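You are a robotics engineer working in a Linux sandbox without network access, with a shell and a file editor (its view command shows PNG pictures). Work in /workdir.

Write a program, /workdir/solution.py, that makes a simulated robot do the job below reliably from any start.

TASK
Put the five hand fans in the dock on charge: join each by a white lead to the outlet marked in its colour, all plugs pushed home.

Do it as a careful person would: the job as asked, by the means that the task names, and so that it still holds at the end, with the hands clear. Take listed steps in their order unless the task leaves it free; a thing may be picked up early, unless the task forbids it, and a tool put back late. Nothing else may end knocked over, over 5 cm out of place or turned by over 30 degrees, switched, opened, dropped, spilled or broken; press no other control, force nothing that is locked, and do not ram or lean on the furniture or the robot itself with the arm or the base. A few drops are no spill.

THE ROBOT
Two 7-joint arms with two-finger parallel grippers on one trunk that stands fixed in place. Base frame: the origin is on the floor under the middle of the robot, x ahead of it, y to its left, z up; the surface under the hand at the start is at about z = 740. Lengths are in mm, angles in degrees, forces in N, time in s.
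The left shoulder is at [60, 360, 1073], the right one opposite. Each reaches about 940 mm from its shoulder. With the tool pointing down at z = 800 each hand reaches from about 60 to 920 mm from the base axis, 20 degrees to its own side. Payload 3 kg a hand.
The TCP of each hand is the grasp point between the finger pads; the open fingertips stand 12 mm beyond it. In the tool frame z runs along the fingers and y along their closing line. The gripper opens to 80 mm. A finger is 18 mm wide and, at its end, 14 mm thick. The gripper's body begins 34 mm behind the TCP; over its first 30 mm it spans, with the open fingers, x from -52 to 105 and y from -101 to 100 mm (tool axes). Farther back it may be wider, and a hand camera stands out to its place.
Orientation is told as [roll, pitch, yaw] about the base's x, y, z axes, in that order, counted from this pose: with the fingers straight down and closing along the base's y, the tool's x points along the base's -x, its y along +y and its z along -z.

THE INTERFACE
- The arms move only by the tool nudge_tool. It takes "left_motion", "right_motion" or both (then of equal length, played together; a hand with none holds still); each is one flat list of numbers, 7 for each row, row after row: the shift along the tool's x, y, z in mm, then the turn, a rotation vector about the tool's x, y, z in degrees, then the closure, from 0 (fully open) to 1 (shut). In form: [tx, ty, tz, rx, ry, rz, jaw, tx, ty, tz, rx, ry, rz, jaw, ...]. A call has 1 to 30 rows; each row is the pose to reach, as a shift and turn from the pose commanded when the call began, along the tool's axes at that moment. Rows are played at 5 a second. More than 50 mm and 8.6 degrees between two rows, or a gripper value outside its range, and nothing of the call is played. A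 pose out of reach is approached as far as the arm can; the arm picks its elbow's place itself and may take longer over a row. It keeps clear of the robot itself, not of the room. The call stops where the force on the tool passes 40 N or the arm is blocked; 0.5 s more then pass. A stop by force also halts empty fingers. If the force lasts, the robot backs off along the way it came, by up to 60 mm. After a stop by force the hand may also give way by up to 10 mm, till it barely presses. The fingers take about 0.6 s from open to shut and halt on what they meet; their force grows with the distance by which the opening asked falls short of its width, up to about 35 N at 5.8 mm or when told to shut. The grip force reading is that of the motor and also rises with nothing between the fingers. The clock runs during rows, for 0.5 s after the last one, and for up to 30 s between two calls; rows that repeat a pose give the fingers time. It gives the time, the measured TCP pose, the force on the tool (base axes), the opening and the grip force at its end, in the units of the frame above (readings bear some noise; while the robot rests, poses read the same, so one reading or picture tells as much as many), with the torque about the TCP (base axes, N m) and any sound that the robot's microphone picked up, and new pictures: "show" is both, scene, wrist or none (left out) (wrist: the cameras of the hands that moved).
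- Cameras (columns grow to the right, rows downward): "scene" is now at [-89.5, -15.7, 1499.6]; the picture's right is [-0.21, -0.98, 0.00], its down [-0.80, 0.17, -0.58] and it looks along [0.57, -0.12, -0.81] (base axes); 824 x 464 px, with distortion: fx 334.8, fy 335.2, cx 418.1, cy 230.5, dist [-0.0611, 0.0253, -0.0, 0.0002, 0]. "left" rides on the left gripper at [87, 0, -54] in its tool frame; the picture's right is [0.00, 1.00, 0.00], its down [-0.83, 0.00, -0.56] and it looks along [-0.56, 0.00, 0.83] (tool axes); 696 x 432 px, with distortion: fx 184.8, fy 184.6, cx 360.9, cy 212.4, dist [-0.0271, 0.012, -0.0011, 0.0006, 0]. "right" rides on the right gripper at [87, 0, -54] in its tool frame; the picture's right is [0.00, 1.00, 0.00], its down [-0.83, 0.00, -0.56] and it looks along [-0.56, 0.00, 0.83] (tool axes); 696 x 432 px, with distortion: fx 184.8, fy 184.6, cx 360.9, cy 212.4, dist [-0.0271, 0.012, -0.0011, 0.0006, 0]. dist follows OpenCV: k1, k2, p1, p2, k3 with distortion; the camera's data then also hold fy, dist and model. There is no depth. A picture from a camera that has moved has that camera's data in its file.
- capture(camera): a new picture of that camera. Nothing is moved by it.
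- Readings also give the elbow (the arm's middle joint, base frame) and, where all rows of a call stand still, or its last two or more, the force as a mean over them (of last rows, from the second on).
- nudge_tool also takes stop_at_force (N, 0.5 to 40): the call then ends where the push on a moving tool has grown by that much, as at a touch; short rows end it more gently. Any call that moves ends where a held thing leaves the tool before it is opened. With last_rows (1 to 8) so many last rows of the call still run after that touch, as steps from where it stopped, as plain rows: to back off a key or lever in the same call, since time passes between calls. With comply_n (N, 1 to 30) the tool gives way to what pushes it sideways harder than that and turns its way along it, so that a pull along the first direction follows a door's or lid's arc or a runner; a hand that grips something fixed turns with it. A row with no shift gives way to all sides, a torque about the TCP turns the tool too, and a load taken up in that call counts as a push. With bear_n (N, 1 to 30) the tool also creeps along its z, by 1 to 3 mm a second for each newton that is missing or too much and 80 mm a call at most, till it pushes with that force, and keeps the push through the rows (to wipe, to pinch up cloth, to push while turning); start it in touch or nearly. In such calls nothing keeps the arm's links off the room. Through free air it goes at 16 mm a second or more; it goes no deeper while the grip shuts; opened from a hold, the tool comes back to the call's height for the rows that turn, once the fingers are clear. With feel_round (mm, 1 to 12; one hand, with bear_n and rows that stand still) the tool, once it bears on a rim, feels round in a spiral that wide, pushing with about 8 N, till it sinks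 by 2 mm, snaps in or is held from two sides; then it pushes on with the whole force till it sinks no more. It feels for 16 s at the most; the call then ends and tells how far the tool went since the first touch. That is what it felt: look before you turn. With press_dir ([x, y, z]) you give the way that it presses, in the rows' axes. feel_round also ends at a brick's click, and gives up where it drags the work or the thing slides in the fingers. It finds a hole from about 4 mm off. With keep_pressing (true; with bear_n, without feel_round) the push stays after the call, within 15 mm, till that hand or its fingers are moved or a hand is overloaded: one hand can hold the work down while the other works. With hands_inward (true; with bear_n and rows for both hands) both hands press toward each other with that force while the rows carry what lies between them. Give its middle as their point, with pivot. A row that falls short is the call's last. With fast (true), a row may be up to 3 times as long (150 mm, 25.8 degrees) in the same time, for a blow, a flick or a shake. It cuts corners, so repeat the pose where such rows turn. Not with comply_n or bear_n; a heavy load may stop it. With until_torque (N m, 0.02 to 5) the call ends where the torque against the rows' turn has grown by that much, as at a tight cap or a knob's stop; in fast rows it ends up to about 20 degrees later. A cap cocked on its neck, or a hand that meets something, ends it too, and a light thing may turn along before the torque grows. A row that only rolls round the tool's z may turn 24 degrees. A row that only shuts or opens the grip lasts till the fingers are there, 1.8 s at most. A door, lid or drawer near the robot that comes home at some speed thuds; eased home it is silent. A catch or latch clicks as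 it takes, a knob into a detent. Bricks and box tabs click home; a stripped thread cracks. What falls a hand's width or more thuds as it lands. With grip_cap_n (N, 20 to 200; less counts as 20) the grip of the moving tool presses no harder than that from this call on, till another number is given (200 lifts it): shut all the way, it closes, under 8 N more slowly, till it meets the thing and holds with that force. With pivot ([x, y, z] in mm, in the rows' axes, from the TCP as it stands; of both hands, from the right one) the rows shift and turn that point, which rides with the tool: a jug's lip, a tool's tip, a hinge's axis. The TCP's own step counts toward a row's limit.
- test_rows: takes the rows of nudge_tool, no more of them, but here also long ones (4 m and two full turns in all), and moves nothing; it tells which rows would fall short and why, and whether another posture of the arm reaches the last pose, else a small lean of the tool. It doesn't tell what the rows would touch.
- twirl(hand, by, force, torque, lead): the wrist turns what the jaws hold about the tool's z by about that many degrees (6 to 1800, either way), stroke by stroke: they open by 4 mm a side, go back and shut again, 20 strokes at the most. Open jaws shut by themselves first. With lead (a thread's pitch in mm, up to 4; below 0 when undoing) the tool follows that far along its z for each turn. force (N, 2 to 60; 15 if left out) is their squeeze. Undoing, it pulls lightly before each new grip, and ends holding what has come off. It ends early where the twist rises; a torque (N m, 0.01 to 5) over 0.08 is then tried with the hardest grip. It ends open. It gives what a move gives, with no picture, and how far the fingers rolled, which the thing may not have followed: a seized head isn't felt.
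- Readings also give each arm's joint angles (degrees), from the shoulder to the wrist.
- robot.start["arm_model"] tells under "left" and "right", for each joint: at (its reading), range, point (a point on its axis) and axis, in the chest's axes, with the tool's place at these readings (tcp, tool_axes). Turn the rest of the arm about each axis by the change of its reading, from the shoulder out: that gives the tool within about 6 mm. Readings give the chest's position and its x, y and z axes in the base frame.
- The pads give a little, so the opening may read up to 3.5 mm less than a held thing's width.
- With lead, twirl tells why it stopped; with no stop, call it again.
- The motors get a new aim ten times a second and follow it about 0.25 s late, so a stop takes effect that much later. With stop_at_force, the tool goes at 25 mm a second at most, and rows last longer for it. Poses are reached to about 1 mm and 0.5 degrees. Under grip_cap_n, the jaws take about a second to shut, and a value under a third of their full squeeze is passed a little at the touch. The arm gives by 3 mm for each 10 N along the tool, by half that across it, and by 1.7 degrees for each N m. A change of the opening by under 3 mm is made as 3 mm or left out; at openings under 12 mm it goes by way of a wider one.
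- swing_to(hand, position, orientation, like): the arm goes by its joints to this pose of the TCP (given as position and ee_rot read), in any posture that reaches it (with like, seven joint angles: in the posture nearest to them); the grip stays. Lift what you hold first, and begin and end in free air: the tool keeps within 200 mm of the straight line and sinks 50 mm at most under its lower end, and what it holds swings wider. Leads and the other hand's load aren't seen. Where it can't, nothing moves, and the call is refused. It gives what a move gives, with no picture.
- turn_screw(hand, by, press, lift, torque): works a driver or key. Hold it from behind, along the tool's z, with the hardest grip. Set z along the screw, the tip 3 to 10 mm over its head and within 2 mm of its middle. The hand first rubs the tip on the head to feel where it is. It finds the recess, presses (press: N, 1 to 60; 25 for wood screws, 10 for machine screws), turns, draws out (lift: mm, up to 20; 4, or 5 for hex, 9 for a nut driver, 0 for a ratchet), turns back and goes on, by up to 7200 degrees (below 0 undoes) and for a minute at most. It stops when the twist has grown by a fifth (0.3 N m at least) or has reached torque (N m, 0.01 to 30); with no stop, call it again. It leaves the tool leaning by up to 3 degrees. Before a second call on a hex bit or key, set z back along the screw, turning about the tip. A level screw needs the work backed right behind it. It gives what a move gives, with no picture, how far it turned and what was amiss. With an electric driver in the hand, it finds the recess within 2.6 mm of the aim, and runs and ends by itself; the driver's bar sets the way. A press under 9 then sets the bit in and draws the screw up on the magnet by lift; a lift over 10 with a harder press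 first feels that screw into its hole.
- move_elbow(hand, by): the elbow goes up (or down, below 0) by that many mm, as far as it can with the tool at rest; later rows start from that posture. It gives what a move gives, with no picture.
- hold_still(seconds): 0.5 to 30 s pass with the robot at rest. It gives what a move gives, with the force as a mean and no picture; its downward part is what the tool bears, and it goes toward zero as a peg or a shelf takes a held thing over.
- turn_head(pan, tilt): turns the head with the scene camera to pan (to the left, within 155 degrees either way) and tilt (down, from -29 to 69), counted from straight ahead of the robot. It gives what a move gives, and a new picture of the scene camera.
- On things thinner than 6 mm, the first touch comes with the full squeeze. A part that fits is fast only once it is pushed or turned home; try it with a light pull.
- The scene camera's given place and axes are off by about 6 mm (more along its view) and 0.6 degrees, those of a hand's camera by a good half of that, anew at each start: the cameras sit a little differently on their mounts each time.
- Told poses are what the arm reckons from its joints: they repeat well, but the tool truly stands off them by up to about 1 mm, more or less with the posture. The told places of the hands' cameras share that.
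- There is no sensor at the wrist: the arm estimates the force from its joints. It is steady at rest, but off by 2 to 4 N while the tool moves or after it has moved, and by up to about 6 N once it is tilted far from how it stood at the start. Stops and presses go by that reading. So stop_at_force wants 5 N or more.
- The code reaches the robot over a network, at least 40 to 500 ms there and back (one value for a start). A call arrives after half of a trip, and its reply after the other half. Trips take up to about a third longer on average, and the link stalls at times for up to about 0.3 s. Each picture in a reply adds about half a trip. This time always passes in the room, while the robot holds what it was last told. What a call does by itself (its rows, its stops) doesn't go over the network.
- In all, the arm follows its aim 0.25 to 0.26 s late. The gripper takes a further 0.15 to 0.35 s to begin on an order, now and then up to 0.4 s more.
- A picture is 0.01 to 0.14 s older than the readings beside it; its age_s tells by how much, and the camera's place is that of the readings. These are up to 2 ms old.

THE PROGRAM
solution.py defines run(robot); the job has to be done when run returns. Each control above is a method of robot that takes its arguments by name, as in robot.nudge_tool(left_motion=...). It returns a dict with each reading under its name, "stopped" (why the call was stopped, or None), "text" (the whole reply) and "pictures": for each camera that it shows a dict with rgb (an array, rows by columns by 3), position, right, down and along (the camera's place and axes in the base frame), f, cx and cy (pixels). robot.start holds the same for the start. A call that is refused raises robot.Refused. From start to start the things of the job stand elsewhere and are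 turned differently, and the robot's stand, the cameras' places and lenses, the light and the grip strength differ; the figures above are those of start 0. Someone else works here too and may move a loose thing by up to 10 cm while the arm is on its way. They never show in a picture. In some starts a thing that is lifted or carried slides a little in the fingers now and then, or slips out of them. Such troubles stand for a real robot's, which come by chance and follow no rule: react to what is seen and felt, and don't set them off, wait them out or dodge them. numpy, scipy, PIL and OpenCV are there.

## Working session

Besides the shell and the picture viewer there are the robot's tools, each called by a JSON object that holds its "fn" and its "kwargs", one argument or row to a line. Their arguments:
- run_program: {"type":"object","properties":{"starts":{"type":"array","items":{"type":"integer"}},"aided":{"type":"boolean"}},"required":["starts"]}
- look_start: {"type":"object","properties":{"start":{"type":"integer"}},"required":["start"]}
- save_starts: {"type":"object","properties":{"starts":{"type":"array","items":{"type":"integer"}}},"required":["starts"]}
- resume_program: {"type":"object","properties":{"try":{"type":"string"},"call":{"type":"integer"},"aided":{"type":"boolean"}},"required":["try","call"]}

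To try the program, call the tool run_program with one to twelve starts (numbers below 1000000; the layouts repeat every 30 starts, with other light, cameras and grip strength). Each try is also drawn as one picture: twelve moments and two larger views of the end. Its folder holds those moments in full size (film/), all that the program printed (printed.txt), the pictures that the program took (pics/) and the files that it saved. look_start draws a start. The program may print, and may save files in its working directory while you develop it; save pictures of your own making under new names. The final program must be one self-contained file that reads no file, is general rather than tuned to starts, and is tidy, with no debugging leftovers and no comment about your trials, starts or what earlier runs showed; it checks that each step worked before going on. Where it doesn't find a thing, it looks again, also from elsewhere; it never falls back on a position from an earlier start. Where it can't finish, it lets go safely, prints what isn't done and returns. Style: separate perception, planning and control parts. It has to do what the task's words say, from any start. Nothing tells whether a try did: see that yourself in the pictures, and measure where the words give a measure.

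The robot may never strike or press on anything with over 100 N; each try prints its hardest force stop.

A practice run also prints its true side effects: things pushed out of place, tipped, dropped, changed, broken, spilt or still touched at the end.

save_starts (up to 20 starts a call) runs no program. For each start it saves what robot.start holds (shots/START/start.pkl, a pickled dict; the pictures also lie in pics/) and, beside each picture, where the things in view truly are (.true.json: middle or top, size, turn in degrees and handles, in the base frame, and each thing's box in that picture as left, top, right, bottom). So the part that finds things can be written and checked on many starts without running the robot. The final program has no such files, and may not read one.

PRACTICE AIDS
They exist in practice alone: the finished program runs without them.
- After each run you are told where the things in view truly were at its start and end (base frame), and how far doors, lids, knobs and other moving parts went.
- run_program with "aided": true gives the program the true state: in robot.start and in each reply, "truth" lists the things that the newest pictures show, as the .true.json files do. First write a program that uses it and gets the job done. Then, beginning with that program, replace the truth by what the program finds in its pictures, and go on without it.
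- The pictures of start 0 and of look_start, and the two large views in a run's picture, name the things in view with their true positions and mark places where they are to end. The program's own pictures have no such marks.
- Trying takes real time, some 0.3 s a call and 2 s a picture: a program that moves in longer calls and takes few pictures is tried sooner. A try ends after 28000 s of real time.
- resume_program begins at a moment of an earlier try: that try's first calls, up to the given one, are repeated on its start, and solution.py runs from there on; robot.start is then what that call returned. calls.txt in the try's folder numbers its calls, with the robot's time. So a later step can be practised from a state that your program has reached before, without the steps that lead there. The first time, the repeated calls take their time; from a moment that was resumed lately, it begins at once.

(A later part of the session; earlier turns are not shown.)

```bash
cd /workdir && cat src/a_base.py src/b_view.py src/c_dock.py
```

```text
"""Put five hand fans on charge: join each to the outlet of its colour with a white lead.

Parts: shapes of things, perception, planning, control, and the job itself.
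Lengths are in mm, angles in degrees, forces in N; points are in the base frame.
"""
import contextlib
import copy
import itertools
from dataclasses import dataclass, replace
from functools import cached_property, lru_cache

import cv2
import numpy as np
from scipy import ndimage, sparse
from scipy.linalg import block_diag
from scipy.optimize import least_squares, linear_sum_assignment
from scipy.sparse.csgraph import dijkstra
from scipy.spatial.transform import Rotation


# ============================================================================
# Geometry and the shapes of things
# ============================================================================

UP = np.array([0.0, 0.0, 1.0])
SIDE = {"left": 1, "right": -1}
SHOULDER = np.array([60.0, 360.0, 1073.0])      # the left one
TOOL_DOWN = np.diag([-1.0, 1.0, -1.0])
CAMERA_IN_TOOL = np.array([87.0, 0.0, -54.0])
CAMERA_DOWN_TILT = -34.0     # tool tilt at which the wrist camera looks straight down
FULL_OPENING = 80.0

# The dock's frame: origin on top of the hub at its middle outlet, x toward the fans, y along the rows.
ROW = np.arange(2, -3, -1)
OUTLET_PITCH, FAN_PITCH = 45.0, 110.0
HUB_HEIGHT, PLATE_HEIGHT = 34.0, 8.0
LABEL_X, LABEL_SIZE = -21.0, (13.0, 33.0)
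RIM_SIZE = (6.2, 13.6)
SOCKET_X, SOCKET_Z, SOCKET_SIZE = 117.0, 6.5, (3.3, 9.0)
# Boxes round the hub, the plate, and each fan's loop, handle, cradle and head.
DOCK_BOXES = [((-29, -120, -HUB_HEIGHT), (28, 120, 1)), ((26, -296, -HUB_HEIGHT), (240, 296, PLATE_HEIGHT - HUB_HEIGHT))]
DOCK_BOXES += [((x0, k * FAN_PITCH - half, -HUB_HEIGHT), (x1, k * FAN_PITCH + half, top)) for k in ROW
               for x0, x1, half, top in ((29, 52, 17, 4), (50, 130, 18, 9), (54, 81, 27, -7), (127, 226, 52, 17))]
CORD_LENGTH, CORD_RADIUS = 350.0, 2.0


def rounded_bar(start, end, width, thickness, radius):
    angles = np.radians(np.arange(15, 360, 30))
    y = np.sign(np.cos(angles)) * (width / 2 - radius) + 1.03 * radius * np.cos(angles)
    z = np.sign(np.sin(angles)) * (thickness / 2 - radius) + 1.03 * radius * np.sin(angles)
    return np.array([(x, a, b) for x in (start, end) for a, b in zip(y, z)])


@dataclass(frozen=True)
class PlugShape:
    """Length, width and thickness of the metal tip and of the body; length and width of the cord's sleeve."""
    name: str
    tip: tuple
    body: tuple
    sleeve: tuple

    @property
    def length(self):
        return self.tip[0] + self.body[0] + self.sleeve[0]

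    @cached_property
    def parts(self):
        """Corners of tip, body and sleeve in the plug's frame: x toward the tip, y across its width."""
        front = self.length / 2
        neck, back = front - self.tip[0], self.sleeve[0] - front
        return [rounded_bar(neck, front, *self.tip[1:], 0.6), rounded_bar(back, neck, *self.body[1:], 1.8),
                rounded_bar(-front, back, self.sleeve[1], self.sleeve[1], self.sleeve[1] / 2)]


LARGE = PlugShape("large", (9.0, 12.0, 4.5), (28.0, 17.0, 9.0), (9.0, 7.0))
SMALL = PlugShape("small", (7.0, 8.3, 2.5), (24.0, 13.0, 7.5), (9.0, 6.0))


def vec(*values):
    return np.array(values, float)


def unit(v):
    return np.asarray(v, float) / np.linalg.norm(v)


def turn(*rotvec):
    return Rotation.from_rotvec(rotvec, degrees=True).as_matrix()


def rotvec_of(matrix):
    return Rotation.from_matrix(matrix).as_rotvec(degrees=True)


def wrap(angle):
    return (angle + 180.0) % 360.0 - 180.0


def heading(v):
    return np.degrees(np.arctan2(v[1], v[0]))


def direction(angle):
    return vec(np.cos(np.radians(angle)), np.sin(np.radians(angle)), 0.0)


def box_corners(low, high):
    return np.array(list(itertools.product(*zip(low, high))), float)


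def tool_axes(yaw=0.0, tilt=0.0, roll=0.0):
    """Fingers down, then swung forward by tilt (the camera's side goes low), sideways by roll, and turned by yaw."""
    return Rotation.from_euler("yxz", (-tilt, roll, yaw), degrees=True).as_matrix() @ TOOL_DOWN


@dataclass
class Pose:
    p: np.ndarray
    R: np.ndarray

    def apply(self, points):
        return self.p + np.asarray(points, float) @ self.R.T

    def local(self, points):
        return (np.asarray(points, float) - self.p) @ self.R

    def __matmul__(self, other):
        return Pose(self.apply(other.p), self.R @ other.R)

    def inverse(self):
        return Pose(-self.p @ self.R, self.R.T)

    def shifted(self, shift):
        return Pose(self.p + shift, self.R)

    def nudged(self, change):
        """Shifted by change[:3] along, and turned by change[3:] about, its own axes."""
        return Pose(self.apply(change[:3]), self.R @ turn(*change[3:]))


def finger_hulls(opening):
    """Convex pieces of both fingers, in tool axes."""
    sections = [(12, 9, 0, 14), (-4, 9, 0, 15), (-16, 11, 4, 27), (-34, 13, 6, 34)]
    hulls = []
    for side in (1, -1):
        rings = [[(sx * x, side * (opening / 2 + y), z) for sx in (1, -1) for y in (inner, outer)]
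                 for z, x, inner, outer in sections]
        hulls += [np.array(a + b, float) for a, b in zip(rings, rings[1:])]
    return hulls


# ============================================================================
# Perception: pictures
# ============================================================================

class View:
    """A picture with its camera's pose (axes right, down, along) and the state of the hand that took it."""

    def __init__(self, picture, mount=np.zeros(6), tool=None, opening=None):
        self.rgb = picture["rgb"].astype(np.float32)
        self.whiteness = cv2.GaussianBlur(np.log(self.rgb.min(2) + 30), (0, 0), 0.5)
        u, _, vt = np.linalg.svd(np.column_stack([picture["right"], picture["down"], picture["along"]]))
        self.told = Pose(np.array(picture["position"], float), u @ vt)
        self.camera = self.told.nudged(mount)
        self.focal = vec(picture["f"], picture.get("fy", picture["f"]))
        self.centre = vec(picture["cx"], picture["cy"])
        self.dist = np.array(picture.get("dist", np.zeros(5)), float)
        self.tool, self.opening = tool, opening
        self.clear = np.ones(self.rgb.shape[:2], np.float32)
        self.clear[[0, 1, -2, -1]] = self.clear[:, [0, 1, -2, -1]] = 0
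        if tool is not None:
            self._mask_hand()

    @cached_property
    def white_level(self):
        return np.percentile(self.whiteness[self.clear > 0], 99.5)

    def _mask_hand(self):
        hidden = np.zeros(self.clear.shape, np.uint8)
        for hull in finger_hulls(self.opening):
            cv2.fillConvexPoly(hidden, cv2.convexHull(self.project(self.tool.apply(hull)).astype(np.int32)), 1)
        rim = self.project(self.tool.apply([(24, y, -34) for y in np.linspace(-102, 102, 15)]))
        hidden[int(rim[:, 1].min()):] = 1
        self.clear[cv2.dilate(hidden, np.ones((9, 9), np.uint8)) > 0] = 0

    def without(self, boxes):
        """This view with what these boxes (each as its eight corners) cover marked as hidden."""
        view = copy.copy(self)
        view.clear = self.clear.copy()
        for corners in boxes:
            rim = (corners[:, None, None] + (corners - corners[:, None])[:, :, None]
                   * np.linspace(0, 1, 12)[:, None]).reshape(-1, 3)
            rim = rim[self.camera.local(rim)[:, 2] > 0.25 * np.linalg.norm(rim - self.camera.p, axis=1)]
            if len(rim) > 2:
                cv2.fillConvexPoly(view.clear, cv2.convexHull(self.project(rim).astype(np.int32)), 0)
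        return view

    def project(self, points, camera=None):
        local = (camera or self.camera).local(points)
        depth = np.maximum(local[..., 2], 1e-3)
        x, y = np.clip(local[..., 0] / depth, -3, 3), np.clip(local[..., 1] / depth, -3, 3)
        k1, k2, p1, p2, k3 = self.dist
        r2 = x * x + y * y
        k = 1 + r2 * (k1 + r2 * (k2 + r2 * k3))
        return self.centre + self.focal * np.stack([x * k + 2 * p1 * x * y + p2 * (r2 + 2 * x * x),
                                                    y * k + 2 * p2 * x * y + p1 * (r2 + 2 * y * y)], -1)

    def sample(self, points, image=None, smooth=cv2.INTER_LINEAR):
        """The picture's (or another image's) values where these points appear."""
        pixels = self.project(points).astype(np.float32)
        grid = pixels if pixels.ndim == 3 else pixels.reshape(1, -1, 2)
        values = cv2.remap(self.rgb if image is None else image, grid, None, smooth)
        return values if pixels.ndim == 3 else values[0]

    def sees(self, points):
        return self.sample(points, self.clear) > 0.99


def plane_grid(frame, xs, ys, z=0.0):
    """Points of a frame's plane z, as an image with x along the rows and y along the columns."""
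    x, y = np.meshgrid(xs, ys, indexing="ij")
    return frame.apply(np.stack([x, y, np.full(x.shape, z)], -1))


def peak(score):
    """Place of a map's maximum, to a fraction of a cell, or None if it lies on the border."""
    i, j = np.unravel_index(np.argmax(score), score.shape)
    if not (0 < i < score.shape[0] - 1 and 0 < j < score.shape[1] - 1):
        return None
    shift = lambda a, b, c: 0.5 * (a - c) / min(a - 2 * b + c, -1e-9)
    return vec(i + shift(*score[i - 1:i + 2, j]), j + shift(*score[i, j - 1:j + 2]))


# ============================================================================
# Perception: the dock
# ============================================================================

@dataclass
class Dock:
    frame: Pose
    outlets: np.ndarray = None      # the holes' mouths, in the order of ROW
    sockets: np.ndarray = None
    outlet_of_fan: list = None
    edge: float = -np.inf           # the table's near edge, as x in the dock's frame

    @property
    def table(self):
        return self.frame.p[2] - HUB_HEIGHT

    @property
    def yaw(self):
        return heading(self.frame.R[:, 0])


def row_points(x, pitch, z=0.0):
    return np.array([(x, k * pitch, z) for k in ROW])


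def locate_dock(view, table):
    """The dock's rough frame from afar and a score: a dark hub with five labels, five fans on a light plate."""
    step, margin = 3.0, 100
    xs, ys = np.arange(0, 1150, step), np.arange(-750, 750, step)
    base = Pose(vec(0, 0, table + HUB_HEIGHT), np.eye(3))
    shades = np.log(view.rgb + 20)
    layers = {z: view.sample(plane_grid(base, xs, ys, z), shades) for z in (0.0, SOCKET_Z, PLATE_HEIGHT - HUB_HEIGHT)}
    best = (-np.inf, None)
    for yaw in range(-45, 46, 3):
        def look(x, ys_, z=0.0):
            cells = np.rint(np.array([(x, y, 0) for y in ys_]) @ turn(0, 0, yaw).T / step).astype(int) + margin
            return np.array([layers[z][i:i + len(xs) - 2 * margin, j:j + len(ys) - 2 * margin] for i, j, _ in cells])
        between = ROW[1:] + 0.5
        plate = look(85, between * FAN_PITCH, PLATE_HEIGHT - HUB_HEIGHT)
        handles = look(100, ROW * FAN_PITCH, SOCKET_Z)
        light = plate.min(axis=(0, 3))
        hub = look(3, between * OUTLET_PITCH).mean(axis=(0, 3))
        labels = np.sort(look(LABEL_X, ROW * OUTLET_PITCH).mean(3), axis=0)[:2].mean(0)
        gaps = look(LABEL_X, between * OUTLET_PITCH).mean(axis=(0, 3))
        colourful = np.ptp(handles - plate.mean(0), axis=3).mean(0)
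        score = np.minimum(light - hub, 1.0) + 2 * (labels - gaps) + 3 * colourful
        i, j = np.unravel_index(np.argmax(score), score.shape)
        if score[i, j] > best[0]:
            best = (score[i, j], Pose(vec(xs[i + margin], ys[j + margin], base.p[2]), turn(0, 0, yaw)))
    return best[1], best[0]


def locate_labels(view, rough):
    """The dock's frame from one close picture of the hub's row of labels, and their least colour contrast."""
    xs, ys = np.arange(-70.0, 36.0), np.arange(-160.0, 161.0)
    best = (-np.inf, rough)
    for yaw in np.arange(-7.0, 7.5):
        frame = rough.nudged(vec(0, 0, 0, 0, 0, yaw))
        patch = view.sample(plane_grid(frame, xs, ys))
        inner = cv2.blur(patch, (33, 13))
        around = (cv2.blur(patch, (43, 21)) * 43 * 21 - inner * 33 * 13) / (43 * 21 - 33 * 13)
        contrast = np.linalg.norm(inner - around, axis=2)
        row = np.array([contrast[:, 110 + int(k * OUTLET_PITCH):211 + int(k * OUTLET_PITCH)] for k in ROW])
        score = row.mean(0) + row.min(0)
        i, j = np.unravel_index(np.argmax(score), score.shape)
        if score[i, j] > best[0]:
            best = (score[i, j], frame.nudged(vec(xs[i] - LABEL_X, ys[110 + j], 0, 0, 0, 0)))
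    return best[1], best[0] / 2


def match_outline(view, frame, centre, size, kind, reach):
    """Where a level rectangle near centre appears: (pixel, contrast), or None.

    kind is "patch" (a colour of its own), "slot" (darker than around) or "rim" (a light line)."""
    step, width = 0.25, 0.7
    half = [np.arange(-n, n + 1) * step for n in np.ceil((vec(*size) / 2 + 3 * width) / step)]
    x, y = np.meshgrid(np.abs(half[0]) - size[0] / 2, np.abs(half[1]) - size[1] / 2, indexing="ij")
    d = np.maximum(x, y) / width
    kernel = ((1 - d * d) if kind == "rim" else d) * np.exp(-d * d / 2)
    kernel = np.where(kernel > 0, kernel / kernel[kernel > 0].sum(), -kernel / kernel[kernel < 0].sum())
    n = int(reach / step)
    spans = [np.arange(-(len(h) // 2) - n, len(h) // 2 + n + 1) * step for h in half]
    grid = plane_grid(frame, centre[0] + spans[0], centre[1] + spans[1], centre[2])
    if not view.sees(grid[::4, ::4]).all():
        return None
    response = cv2.filter2D(view.sample(grid, smooth=cv2.INTER_CUBIC), -1, kernel.astype(np.float32))
    response = response[len(half[0]) // 2:, len(half[1]) // 2:][:2 * n + 1, :2 * n + 1]
    score = np.linalg.norm(response, axis=2) if kind == "patch" else response.mean(2)
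    cell = peak(score)
    if cell is None or score.max() < 10:
        return None
    return view.project(frame.apply(centre + np.append((cell - n) * step, 0))), float(score.max())


def find_middle(view, frame, xs, half_width):
    """The y, in this frame, about which the picture of a strip of its plane is most nearly its own mirror image."""
    step, reach = 0.25, 12
    n = int(half_width / step)
    patch = view.sample(plane_grid(frame, np.arange(*xs, 0.5), np.arange(-n - reach, n + reach + 1) * step))
    misfit = []
    for k in range(2 * reach + 1):
        slope = np.gradient(cv2.GaussianBlur(patch[:, k:k + 2 * n + 1], (0, 0), 1.5), axis=1)
        misfit.append((slope * slope[:, ::-1]).sum())
    return (np.argmin(misfit) - reach) * step


def calibrate(views, rough):
    """Fit the camera's mount and the dock together to several pictures of one wrist camera.

    Returns (mount, dock), or None where the pictures don't agree on one."""
    marks = [(LABEL_SIZE, "patch")] * 5 + [(RIM_SIZE, "rim")] * 5 + [(SOCKET_SIZE, "slot")] * 5
    nominal = np.vstack([row_points(LABEL_X, OUTLET_PITCH), row_points(0, OUTLET_PITCH, 0.3),
                         row_points(SOCKET_X, FAN_PITCH, SOCKET_Z)])
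    spread = np.concatenate([[2.5, 2.5, 7, 0.25, 0.25, 0.25], [20, 20, 1.5, 3], [0.5, 0.8, 0.4] * 5,
                             [0.3] * 3 * len(views)])

    def unpack(x):
        points = nominal.copy()
        points[10:] += x[10:25].reshape(5, 3)
        cameras = [v.told.nudged(x[:6]).shifted(d) for v, d in zip(views, x[25:].reshape(-1, 3))]
        return rough.nudged(vec(*x[6:9], 0, 0, x[9])), points, cameras

    def misfit(x, found):
        frame, points, cameras = unpack(x)
        pixels = [v.project(frame.apply(points), camera) for v, camera in zip(views, cameras)]
        return np.concatenate([(pixels[i][k] - pixel) / 0.15 for i, k, pixel in found] + [x / spread])

    x = np.zeros(len(spread))
    for n_views, n_marks, reach in ((1, 5, 12), (len(views), 5, 9), (len(views), 5, 5), (len(views), 15, 3),
                                    (len(views), 15, 2.5)):
        frame, points, cameras = unpack(x)
        found = []
        for i, view in enumerate(views[:n_views]):
            view.camera = cameras[i]
            for k in range(n_marks):
                steep = unit(view.camera.p - frame.apply(points[k]))[2] > 0.4
                match = steep and match_outline(view, frame, points[k], *marks[k], reach + 2 * (k >= 10))
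                if match:
                    found.append((i, k, match[0]))
        if len(found) < 3:
            return None
        fit = least_squares(misfit, x, args=(found,), loss="soft_l1", x_scale=spread, max_nfev=40)
        x = fit.x
    errors = np.linalg.norm(fit.fun[:2 * len(found)].reshape(-1, 2), axis=1) * 0.15
    if (errors < 0.5).sum() < 7 * len(views):
        return None
    frame, points, cameras = unpack(x)
    for view, camera in zip(views, cameras):
        view.camera = camera
    return x[:6], Dock(frame, frame.apply(points[5:10]), frame.apply(points[10:]), match_colours(views, frame))


def match_colours(views, frame):
    """For each fan, the outlet whose label has its hue."""
    def hues(centres, half_size):
        result = []
        for centre in centres:
            points = frame.apply(centre + box_corners(-half_size, half_size))
            colour = np.median(np.vstack([v.sample(points)[v.sees(points)] for v in views]), axis=0)
            result.append(unit(np.log(colour + 10) - np.log(colour + 10).mean()))
        return np.array(result)
    fans = hues(row_points(90, FAN_PITCH, SOCKET_Z), vec(10, 6, 0))
    labels = hues(row_points(LABEL_X, OUTLET_PITCH), vec(2, 8, 0))
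    return list(linear_sum_assignment(-fans @ labels.T)[1])
```

```bash
cd /workdir && cat src/d_plug.py src/e_table.py src/e_trail.py
```

```text
# ============================================================================
# Perception: plugs
# ============================================================================

@dataclass(eq=False)
class Plug:
    shape: PlugShape
    pose: Pose
    score: float = 0.0

    @property
    def axis(self):
        return self.pose.R[:, 0]

    @property
    def roll(self):
        """0 when it lies flat, 90 when it stands on its edge."""
        return np.degrees(np.arctan2(abs(self.pose.R[2, 1]), abs(self.pose.R[2, 2])))

    @property
    def on_edge(self):
        return self.roll > 50

    @property
    def pitch(self):
        return np.degrees(np.arcsin(self.axis[2]))

    @property
    def lowest(self):
        return self.pose.apply(np.vstack(self.shape.parts))[:, 2].min()

    @property
    def tail(self):
        return self.pose.p - self.axis * self.shape.length / 2

    def spine(self, n=9):
        return self.pose.p + np.outer(np.linspace(-0.5, 0.5, n) * self.shape.length, self.axis)


SHADED_SHARE = 0.45   # of the body's lower half, which is too dark to count


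def silhouette(view, shape, pose):
    """Points of the plug's outline in this picture (plug frame), their outward normals there, and their parts."""
    parts, toward = np.array(shape.parts), unit(pose.local(view.camera.p))
    if abs(toward[2]) > 0.5:        # the metal's flanks mirror the surroundings; only its broad face is light
        parts[0, :, 2] = np.sign(toward[2]) * shape.tip[2] / 2
    parts[1] -= SHADED_SHARE * np.outer(np.minimum(parts[1, :, 1:] @ pose.R[2, 1:], 0), pose.R[2] * (0, 1, 1))
    pixels = view.project(pose.apply(parts))
    rings = [cv2.convexHull(p.astype(np.float32), returnPoints=False)[:, 0] for p in pixels]
    borders = []
    for p, ring in zip(pixels, rings):
        edges = np.roll(p[ring], -1, 0) - p[ring]
        lengths = np.linalg.norm(edges, axis=1) + 1e-9
        borders.append((p[ring], edges[:, ::-1] * (1, -1) / lengths[:, None], lengths))
    result = []
    for part, (ring, (corners, normals, lengths)) in enumerate(zip(rings, borders)):
        ends = np.cumsum(lengths)
        along = (np.arange(24) + 0.5) * ends[-1] / 24 if part != 1 else (np.arange(56) + 0.5) * ends[-1] / 56
        edge = np.searchsorted(ends, along)
        share = ((ends[edge] - along) / lengths[edge])[:, None]
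        a, b = ring[edge], np.roll(ring, -1)[edge]
        points = parts[part][a] * share + parts[part][b] * (1 - share)
        places = pixels[part][a] * share + pixels[part][b] * (1 - share)
        keep = points[:, 0] > 0.5 - shape.length / 2
        for other, (corners_, normals_, _) in enumerate(borders):
            if other != part:
                keep &= (places @ normals_.T - (corners_ * normals_).sum(1)).max(1) > 0.7
        result.append((points[keep], normals[edge][keep], np.full(keep.sum(), part)))
    return [np.concatenate(column) for column in zip(*result)]


def find_edges(view, pixels, normals, reach, either_way=False):
    """Along each normal, the offset of the step from light to dark, and its height."""
    steps = np.arange(-reach - 1, reach + 1.01, 0.5)
    grid = (pixels[:, None] + normals[:, None] * steps[:, None]).astype(np.float32)
    profile = cv2.remap(view.whiteness, grid, None, cv2.INTER_LINEAR)
    visible = cv2.remap(view.clear, grid[:, len(steps) // 2, None], None, cv2.INTER_LINEAR)[:, 0] > 0.99
    drop = profile[:, :-4] - profile[:, 4:]
    drop = np.abs(drop) if either_way else drop
    steps = steps[2:-2]
    i = np.clip(np.argmax(drop * np.exp(-0.5 * (steps / reach) ** 2), axis=1), 1, len(steps) - 2)
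    a, b, c = (drop[np.arange(len(i)), i + k] for k in (-1, 0, 1))
    return steps[i] + np.clip(0.25 * (a - c) / np.minimum(a - 2 * b + c, -1e-6), -0.5, 0.5), b, visible


EDGE_BIAS = 0.35     # pixels by which blur makes a white thing look larger


def fit_plug(views, shape, pose, prior, reaches=(4, 3, 2, 2, 1.5), either_way=False):
    """Move a plug till its outline lies on the edges in all pictures; prior(pose) gives further residuals.

    Each picture may be off by about a pixel against the others."""
    probes, count = np.eye(6) * 0.1, len(views)
    slips, score = np.zeros((count, 2)), 0.0
    damping = np.diag([0.1, 0.1, 0.1, 0.002, 0.005, 0.005] + [0.0] * 2 * count)
    for reach in reaches:
        moved = [pose] + [pose.nudged(d) for d in probes]
        rest = np.array([prior(m) for m in moved])
        rows = [block_diag((rest[1:] - rest[0]).T / 0.1, np.eye(2 * count) / 0.6)]
        wanted, marks = [-rest[0], -slips.ravel() / 0.6], []
        for view, slip, own in zip(views, slips, np.eye(count)):
            points, normals, parts = silhouette(view, shape, pose)
            pixels = view.project(np.array([m.apply(points) for m in moved])) + slip
            offset, height, visible = find_edges(view, pixels[0], normals, reach, either_way)
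            offset -= EDGE_BIAS
            quality = np.clip(height / (0.25 if either_way else 0.6), 0, 1) * visible
            weight = quality * np.where(parts == 1, 1.0, 0.6) / np.sqrt(1 + (offset / (0.35 * reach)) ** 2) / 1.2
            slopes = np.hstack([((pixels[1:] - pixels[0]) * normals).sum(2).T / 0.1, np.kron(own, normals)])
            rows.append(slopes * weight[:, None])
            wanted.append(offset * weight)
            marks.append(np.column_stack([quality * np.exp(-0.5 * (offset / 0.7) ** 2), parts])[visible])
        marks = np.vstack(marks)
        if len(marks) < 25:
            return Plug(shape, pose, 0.0)
        score = sum(share * marks[marks[:, 1] == part, 0].sum() / max((marks[:, 1] == part).sum(), 3)
                    for part, share in enumerate((0.2, 0.6, 0.2)))
        a, b = np.vstack(rows), np.concatenate(wanted)
        change = np.linalg.solve(a.T @ a + damping, a.T @ b)
        pose, slips = pose.nudged(change[:6]), slips + change[6:].reshape(-1, 2)
    return Plug(shape, pose, score)


def rate_filling(views, plug):
    """Lower a plug's score by the share of its body that doesn't look light."""
    (length, width, thickness), start = plug.shape.body, plug.shape.sleeve[0] - plug.shape.length / 2
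    inside = plug.pose.apply([(start + x, y * (width / 2 - 2.5), z * (thickness / 2 - 2.5))
                              for x in np.linspace(3, length - 3, 6) for y in (-1, 0, 1) for z in (-1, 1)])
    around = plug.pose.p + 24 * np.array([direction(a) for a in range(0, 360, 15)])
    light = []
    for view in views:
        levels = view.sample(inside, view.whiteness)[view.sees(inside)]
        if len(levels):
            ground = np.percentile(view.sample(around, view.whiteness), 25)
            light.append(levels > 0.5 * (ground + np.percentile(levels, 75)))
    plug.score *= np.concatenate(light).mean() ** 2 if light else 0.0
    return plug


def keeping_level(start, firmness=1.0):
    """Prior for a plug that may slide and swing about the vertical, but keeps its height and its lean."""
    return lambda pose: firmness * np.append((pose.p[2] - start.p[2]) / 0.15, (pose.R[2] - start.R[2]) / 0.005)


def lying(shape, place, yaw, height, on_edge=False):
    return Pose(vec(place[0], place[1], height + shape.body[1 if on_edge else 2] / 2),
                turn(0, 0, yaw) @ turn(90 * on_edge, 0, 0))


def best_views(views, place, count=3):
    """The pictures that show this place best: near, from above, and not hidden by the hand."""
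    around = place + box_corners((-14, -14, 0), (14, 14, 0))
    def cost(view):
        ray = view.camera.p - place
        return np.linalg.norm(ray) ** 2 / max(ray[2], 1.0) + 400 * (1 - view.sees(around).mean())
    ranked = sorted((v for v in views if v.sees(around).any()), key=cost)
    return [v for v in ranked[:count] if cost(v) < 2.2 * cost(ranked[0])]


def refit(views, plug, reaches, firmness=1.0):
    return rate_filling(views, fit_plug(views, plug.shape, plug.pose, keeping_level(plug.pose, firmness), reaches))


def best_of(plugs):
    return max(plugs, key=lambda plug: plug.score)


def identify_plug(views, place, yaw, height):
    """The plug that best explains the pictures near this place, pointing along yaw or against it.

    It is taken to rest level at this height, flat or on edge, unless another pose fits clearly better."""
    views = best_views(views, vec(place[0], place[1], height))
    if not views:
        return None
    tries = [refit(views, Plug(shape, lying(shape, place, yaw + flip, height + 0.5, on_edge)), (4, 3, 2))
             for shape in (LARGE, SMALL) for flip in (0, 180) for on_edge in (False, True)]
    merit = lambda plug: plug.score - 0.08 * (plug.roll > 45)
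    tries.sort(key=merit, reverse=True)
    level = refit(views, tries[0], (1.5, 1.5))
    if level.score < 0.75:
        level = max((refit(views, Plug(t.shape, t.pose.shifted(turn(0, 0, yaw) @ shift)), (2, 1.5, 1.5))
                     for t in tries[:3] for shift in ((0, 0, 0), (4, 0, 0), (-4, 0, 0), (0, 2.5, 0), (0, -2.5, 0))),
                    key=merit)
    if level.score > 0.75 or len(views) < 2:
        return level
    free = best_of(refit(views, t, (4, 3, 2, 2, 1.5), 0.03) for t in tries[:2] + [level])
    return free if free.score > level.score + 0.13 else level


def plug_in_fingers(view, expected):
    """The held plug as the hand's own camera shows it, near the pose that is expected."""
    def prior(pose):
        offset = expected.pose.local(pose.p)
        return np.concatenate([offset / (20, 1.5, 0.4), rotvec_of(expected.pose.R.T @ pose.R) / (0.5, 1.5, 4)])
    tries = [fit_plug([view], expected.shape, expected.pose.nudged(vec(shift, 0, 0, 0, 0, 0)), prior,
                      (3, 2, 1.5, 1.5), either_way=True) for shift in (0, -3, 3, -6, 6, -9, 9)]
    return max(tries, key=lambda plug: plug.score - 0.005 * np.linalg.norm(plug.pose.p - expected.pose.p))


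def gone_from(views, shape, hole):
    """Whether these pictures show that no plug stands in this hole: its body would look white in all of them."""
    body = hole + np.outer(np.linspace(5, shape.body[0] - 3, 6), UP)
    white = [level > view.white_level - 0.6 for view in views if np.linalg.norm(view.camera.p - hole) < 330
             for level in view.sample(body, view.whiteness)[view.sees(body)]]
    debug("  stands", shape.name, np.mean(white)) if white and np.mean(white) < 0.9 else 0  #DBG
    return len(white) >= 6 and np.mean(white) < 0.65


# ============================================================================
# Perception: the leads on the table
# ============================================================================

STEPS = np.array([(3, 0), (3, 1), (2, 1), (2, 2), (1, 2), (1, 3)])
STEPS = np.vstack([STEPS @ np.linalg.matrix_power([[0, 1], [-1, 0]], k) for k in range(4)])
STEP_ANGLES = np.degrees(np.arctan2(STEPS[:, 1], STEPS[:, 0]))


def oriented(profile, angle, radius):
    """A filter kernel from a profile(along, across), in cells."""
    x, y = np.mgrid[-radius:radius + 1, -radius:radius + 1]
    c, s, _ = direction(angle)
    return profile(c * x + s * y, c * y - s * x).astype(np.float32)


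def cord_profile(along, across):
    kernel = (1 - (across / 1.3) ** 2) * np.exp(-0.5 * (across / 1.3) ** 2 - 0.5 * (along / 2.0) ** 2)
    return np.where(kernel > 0, kernel / kernel[kernel > 0].sum(), -kernel / kernel[kernel < 0].sum())


def plug_profile(along, across):
    body = (abs(along) < 6.5) & (abs(across) < 2.3)
    flanks = (abs(along) < 9) & (abs(across) > 5.5) & (abs(across) < 7.5)
    beyond = (abs(along) > 11.5) & (abs(along) < 14) & (abs(across) > 1.5) & (abs(across) < 5)
    return body / body.sum() - 0.35 * flanks / flanks.sum() - 0.35 * beyond / beyond.sum()


class Survey:
    """What some pictures from above show on the table: white cells, the run of cords, and the plugs."""
    CELL = 2.0
    WELL_SEEN = 450.0       # the cost (distance times slant) up to which a view is trusted to show every plug
    XS, YS = np.arange(-280.0, 300.0, CELL), np.arange(-640.0, 640.0, CELL)

    def __init__(self, views, dock, boxes=DOCK_BOXES):
        self.dock, self.boxes, self.pictures = dock, boxes, views
        self.views = [view.without([dock.frame.apply(box_corners(*box)) for box in boxes]) for view in views]
        grid = plane_grid(dock.frame, self.XS, self.YS, CORD_RADIUS + 1 - HUB_HEIGHT)
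        self.cost = np.full(grid.shape[:2], np.inf)
        self.white = np.zeros(grid.shape[:2], np.float32)
        self.colour = np.zeros(grid.shape, np.float32)
        self.ridge = np.zeros((len(STEPS) // 2,) + grid.shape[:2], np.float32)
        seeds = []
        for view in self.views:
            seeds += self._add(view, grid)
        self.known = np.isfinite(self.cost)
        self.plugs = self._identify(seeds)

    def _add(self, view, grid):
        ray = view.camera.p - grid
        slant = np.linalg.norm(ray, axis=2) / ray[..., 2]
        valid = view.sees(grid) & (slant < 2.2)
        level = np.where(valid, view.sample(grid, view.whiteness), 9).astype(np.float32)
        ground = cv2.morphologyEx(level, cv2.MORPH_OPEN, np.ones((21, 21), np.uint8))
        white = np.clip((level - ground - 0.25) / 0.5, 0, 1) * valid
        inside = cv2.distanceTransform(valid.astype(np.uint8), cv2.DIST_L2, 3)
        cost = np.where(valid, slant ** 2 * ray[..., 2] + 60 * np.maximum(5 - inside, 0), np.inf)
        better = cost < self.cost
        self.cost[better], self.white[better] = cost[better], white[better]
        self.colour[better] = view.sample(grid)[better]
        for k, ridge in enumerate(self.ridge):
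            ridge[better] = cv2.filter2D(white, -1, oriented(cord_profile, STEP_ANGLES[k], 5))[better]
        angles = np.arange(0, 180, 15)
        match = np.array([cv2.filter2D(white, -1, oriented(plug_profile, a, 15)) for a in angles])
        top = match.max(0)
        cells = np.argwhere((top > 0.62) & (top == ndimage.maximum_filter(top, 9)))
        return [(cost[i, j], i, j, angles[np.argmax(match[:, i, j])]) for i, j in cells]

    def _identify(self, seeds):
        found, tried = [], []
        for cost, i, j, angle in sorted(seeds):
            place = self.place((i, j))
            settled = any(p.score > 0.6 and np.linalg.norm(p.spine(7)[1:-1] - place, axis=1).min() < 11 for p in found)
            poor = cost > min(1.6 * self.cost[i, j], self.WELL_SEEN + 150)
            if settled or poor or any(np.linalg.norm(place - t) < 3 for t in tried):
                continue
            tried.append(place)
            plug = identify_plug(self.views, place, self.dock.yaw + angle, self.dock.table)
            if plug and plug.score > 0.38:
                found.append(plug)
        plugs = []
        for plug in sorted(found, key=lambda p: -p.score):
            if all(np.linalg.norm(plug.spine(7)[2:-2, None] - p.spine(7)[1:-1], axis=2).min() > 7 for p in plugs):
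                plugs.append(plug)
        return plugs

    def place(self, cells):
        cells = np.asarray(cells)
        return self.dock.frame.apply(np.stack([self.XS[cells[..., 0]], self.YS[cells[..., 1]],
                                               np.full(cells.shape[:-1], CORD_RADIUS - HUB_HEIGHT)], -1))

    def cell(self, points):
        local = self.dock.frame.local(points)
        return tuple(np.clip(np.rint((local[..., k] - axis[0]) / self.CELL), 0, len(axis) - 1).astype(int)
                     for k, axis in enumerate((self.XS, self.YS)))

    def shows_well(self, point):
        return self.cost[self.cell(point)] < self.WELL_SEEN

    def front_edge(self):
        """The table's near edge, as x in the dock's frame: the first marked change of colour toward the robot."""
        shades = np.log(self.colour + 20)
        bare = self.known & (self.white < 0.1)
        rows = [i for i, x in enumerate(self.XS) if x < -90 and bare[i].sum() > 60]
        profile = np.array([np.median(shades[i][bare[i]], axis=0) for i in rows])
        change = np.linalg.norm(profile[4:] - profile[:-4], axis=1)
        marked = (change > 0.35 * change.max()) & (change == ndimage.maximum_filter(change, 9))
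        return self.XS[rows[2 + np.flatnonzero(marked)[-1]]]

    @cached_property
    def _network(self):
        """A graph of (cell, heading) in which steps along a cord are cheap and bends and gaps are dear."""
        passable = cv2.dilate((self.white > 0.4).astype(np.uint8), np.ones((5, 5), np.uint8))
        passable[:4] = passable[-4:] = passable[:, :4] = passable[:, -4:] = 0
        cells = np.argwhere(passable)
        number = np.full(passable.shape, -1)
        number[tuple(cells.T)] = np.arange(len(cells))
        sources, targets, costs, n = [], [], [], len(STEPS)
        for k, step in enumerate(STEPS):
            start = np.flatnonzero(number[tuple((cells + step).T)] >= 0)
            trail = [tuple((cells[start] + np.rint(step * share).astype(int)).T) for share in (0.5, 1.0)]
            lack = np.mean([1 - np.clip(self.ridge[k % (n // 2)][t] / 0.6, 0, 1) for t in trail], axis=0)
            gap = np.mean([1 - self.white[t] for t in trail], axis=0)
            cost = np.linalg.norm(step) * self.CELL * (0.1 + lack ** 2 + 4 * gap ** 2)
            for bend in range(-2, 3):
                sources.append(start * n + (k + bend) % n)
                targets.append(number[trail[1]] * n + k)
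                costs.append(cost + 0.8 * bend ** 2 + 0.5 * (abs(bend) > 1))
        graph = sparse.csr_matrix((np.concatenate(costs), (np.concatenate(sources), np.concatenate(targets))),
                                  shape=(len(cells) * n,) * 2)
        return cells, graph

    def _nodes(self, plug, sign):
        cells, _ = self._network
        near = np.flatnonzero(np.linalg.norm((self.place(cells) - plug.tail)[:, :2], axis=1) < 3.5)
        ways = np.flatnonzero(abs(wrap(STEP_ANGLES + self.dock.yaw - heading(sign * plug.axis))) < 25)
        return (near[:, None] * len(STEPS) + ways).ravel()

    def trace(self, plug, others):
        """For each other plug, (doubt, points) of the best run of cord from this plug to it."""
        cells, graph = self._network
        sources = self._nodes(plug, -1)
        runs = [(np.inf, None)] * len(others)
        if len(sources):
            cost, before, _ = dijkstra(graph, indices=sources, min_only=True, return_predecessors=True, limit=400)
            for k, other in enumerate(others):
                ends = self._nodes(other, 1)
                if len(ends) and np.isfinite(cost[ends].min()):
                    path = [ends[np.argmin(cost[ends])]]
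                    while before[path[-1]] >= 0:
                        path.append(before[path[-1]])
                    points = self.place(cells[np.array(path[::-1]) // len(STEPS)])
                    length = np.linalg.norm(np.diff(points, axis=0), axis=1).sum()
                    runs[k] = (cost[path[0]] - 0.1 * length + 0.5 * abs(length - CORD_LENGTH), points)
        return runs


def plug_at(view, plug):
    """A plug as one close picture shows it where it was seen before, or None if it isn't there."""
    seen = best_of(refit([view], Plug(plug.shape, plug.pose.shifted(shift * plug.axis)), (4, 3, 2, 1.5))
                   for shift in (0, -3, 3))
    if seen.score > 0.5 and apart(seen, plug) < 6:
        return seen
    return plug if rate_filling([view], Plug(plug.shape, plug.pose, 1.0)).score > 0.55 else None


def plug_near(view, plug, dock):
    """A plug that may have slid and swung a little since it was laid down flat, or None."""
    found = [refit([view], Plug(plug.shape, plug.pose.shifted(shift * plug.axis)), (4, 3, 2, 1.5))
             for shift in (0, -4, 4, -8, 8)]
    if best_of(found).score < 0.7:
        found += [other for other in Survey([view], dock).plugs if other.shape is plug.shape and apart(other, plug) < 35]
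    return best_of(found) if best_of(found).score > 0.35 else None


@dataclass(eq=False)
class Lead:
    """A lead's plugs, as far as they lie on the table, and the run of its cord where it could be followed."""
    small: Plug = None
    large: Plug = None
    cord: np.ndarray = None
    doubt: float = 0.0
    socket: np.ndarray = None       # where its small plug is home, once it is

    def plug(self, shape):
        return self.small if shape is SMALL else self.large

    @property
    def plugs(self):
        return [plug for plug in (self.small, self.large) if plug]

    @property
    def middle(self):
        if self.cord is not None:
            return self.cord.mean(0)
        return np.mean([plug.tail - 60 * plug.axis for plug in self.plugs], axis=0)


def apart(a, b, limit=np.inf):
    """How unlike two plugs lie."""
    if not (a and b):
        return limit
    return min(np.linalg.norm(a.pose.p - b.pose.p) + 0.2 * abs(wrap(heading(a.axis) - heading(b.axis))), limit)


def unlike(a, b):
    return apart(a.small, b.small, 100) + apart(a.large, b.large, 100)


def pair_plugs(survey, earlier):
    """Group the plugs into leads: by the run of the cords, by lying side by side, and by the earlier grouping.

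    Plugs that were seen earlier and lie where this survey shows little are kept."""
    plugs = survey.plugs + [old for lead in earlier for old in lead.plugs if not survey.shows_well(old.pose.p)
                            and all(np.linalg.norm(old.pose.p - p.pose.p) > 16 for p in survey.plugs)]
    smalls, larges = ([p for p in plugs if p.shape is shape] for shape in (SMALL, LARGE))
    starts = [Lead(small) for small in smalls] + [Lead(socket=old.socket) for old in earlier if old.socket is not None]
    runs = [survey.trace(small, larges) for small in smalls]
    cost = np.full((len(starts) + len(larges),) * 2, 60.0)
    cost[len(starts):, len(larges):] = 0
    for (i, start), (j, large) in itertools.product(enumerate(starts), enumerate(larges)):
        if start.small:
            beside = start.small.pose.local(large.pose.p)
            hints = [0.3 * unlike(Lead(start.small, large), old) for old in earlier]
            hints.append(5 + 2 * np.hypot(beside[0], abs(beside[1]) - 38)
                         + 60 * np.linalg.norm(start.small.axis - large.axis))
            cost[i, j] = 0.7 * min(runs[i][j][0], 130) + min(60, *hints) + 40 * (1.5 - start.small.score - large.score)
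            if min(start.small.score, large.score) > 0.6 and apart(start.small, large) < CORD_LENGTH:
                cost[i, j] = min(cost[i, j], 105 + 0.08 * cost[i, j])
        else:
            seen = tether_evidence(survey, large, start.socket) if large in survey.plugs else 0.4
            debug("  tether", survey.dock.frame.local(large.pose.p)[:2].round(), seen) if seen and large in survey.plugs else 0  #DBG
            cost[i, j] = (15 + 100 * max(0.75 - large.score, 0) + 170 * max(0.62 - seen, 0)
                          + 200 * (np.linalg.norm(large.tail - start.socket) > CORD_LENGTH + 40))
            for old in earlier:
                mine = old.socket is start.socket
                cost[i, j] += 0.15 * apart(large, old.large, 200) if mine else 35 * (apart(large, old.large) < 10)
    leads = []
    for i, j in zip(*linear_sum_assignment(cost)):
        lead = starts[i] if i < len(starts) else Lead()
        lead.large, lead.doubt = larges[j] if j < len(larges) else None, cost[i, j]
        if lead.small and lead.large and runs[i][j][0] < 100:
            lead.cord = runs[i][j][1]
        if lead.socket is not None or sum(plug.score for plug in lead.plugs) > 0.58:
            leads.append(lead)
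    return leads


# ============================================================================
# Perception: a cord in space
# ============================================================================

CORD_STEP = 5.0
HIGHEST_ARCH = 125.0        # over the hub
BENDS = np.array([(0, 0, 0)] + [size * direction(a) for size, count in ((0.14, 6), (0.34, 9))
                                for a in np.arange(count) * 360 / count])[:, :2]


def inside_boxes(points, boxes, margin=0.0):
    low, high = np.array(boxes, float).transpose(1, 0, 2)
    return ((points[..., None, :] > low - margin) & (points[..., None, :] < high + margin)).all(-1).any(-1)


def cord_evidence(views, points, ways):
    """How clearly the pictures show a white cord through these points along these ways, from 0 to 1."""
    total, weights = np.zeros(len(points)), np.full(len(points), 0.25)
    for view in views:
        pixels = view.project(points)
        along = view.project(points + ways) - pixels
        distance = np.linalg.norm(points - view.camera.p, axis=1)
        across = along[:, ::-1] * (1, -1) / (np.linalg.norm(along, axis=1)[:, None] + 1e-9)
        across *= (1.6 + CORD_RADIUS * view.focal[0] / np.maximum(view.camera.local(points)[:, 2], 40))[:, None]
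        grid = (pixels + across * vec(0, -1, 1, -0.45, 0.45)[:, None, None]).astype(np.float32)
        middle, left, right, *flanks = cv2.remap(view.whiteness, grid, None, cv2.INTER_LINEAR)
        lighter = np.clip((middle - np.maximum(left, right)) / 0.3, 0, 1)
        borders = [np.clip(np.maximum(abs(flank - beside), middle - beside) / 0.2, 0, 1)
                   for flank, beside in zip(flanks, (left, right))]
        pale = np.clip((middle - view.white_level + 1.05) / 0.35, 0, 1)
        weight = cv2.remap(view.clear, grid[:1], None, cv2.INTER_NEAREST)[0] * np.minimum(220 / distance, 1) ** 3
        total += weight * pale * (0.2 + 0.35 * lighter + 0.45 * borders[0] * borders[1])
        weights += weight
    return total / weights


def follow_cord(views, dock, start, way, length, goal=None):
    """The run of the cord that leaves this point this way, by a beam search through all the pictures.

    With a goal, it has to end there. Returns its points and the evidence for each."""
    points, ways, merit, trail = start[None], way[None], np.zeros(1), []
    for left in np.arange(length - CORD_STEP, -1, -CORD_STEP):
        side = np.cross(ways, np.where(abs(ways[:, 2:]) < 0.8, UP, UP[::-1]))
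        side /= np.linalg.norm(side, axis=1)[:, None]
        ways = (ways[:, None] + BENDS @ np.stack([side, np.cross(ways, side)], 1)).reshape(-1, 3)
        ways /= np.linalg.norm(ways, axis=1)[:, None]
        parents, bends = np.divmod(np.arange(len(ways)), len(BENDS))
        points = points[parents] + CORD_STEP * ways
        local, evidence = dock.frame.local(points), cord_evidence(views, points, ways)
        solid = inside_boxes(local, DOCK_BOXES[:2], -2) | (local[:, 2] < 0.5 - HUB_HEIGHT) & (local[:, 0] > dock.edge)
        merit = merit[parents] + evidence - 1.5 * (BENDS[bends] ** 2).sum(1) - solid - (local[:, 2] > HIGHEST_ARCH)
        if goal is not None:
            merit -= 0.1 * np.maximum(np.linalg.norm(points - goal, axis=1) - 0.97 * left - 12, 0)
        order = np.argsort(-merit)[:3000]
        cells = np.rint(np.hstack([points[order] / 1.5, ways[order] / 0.3])).astype(np.int64) @ 1009 ** np.arange(6)
        keep = order[np.sort(np.unique(cells, return_index=True)[1])[:450]]
        points, ways, merit = points[keep], ways[keep], merit[keep]
        trail.append((parents[keep], points, evidence[keep]))
    index, run = 0, []
    for parents, points, evidence in reversed(trail):
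        run.append((*points[index], evidence[index]))
        index = parents[index]
    run = np.array(run[::-1])
    return run[:, :3], run[:, 3]


def tether_evidence(survey, plug, socket):
    """How clearly a cord runs from this plug on the table to the plug that stands in this socket, from 0 to 1."""
    if np.linalg.norm(plug.tail - socket - 55 * UP) > CORD_LENGTH - 15:
        return 0.0
    _, evidence = follow_cord(survey.pictures, survey.dock, plug.tail, -plug.axis, CORD_LENGTH - 25, socket + 55 * UP)
    return (evidence.mean() + evidence[:40].mean()) / 2
```

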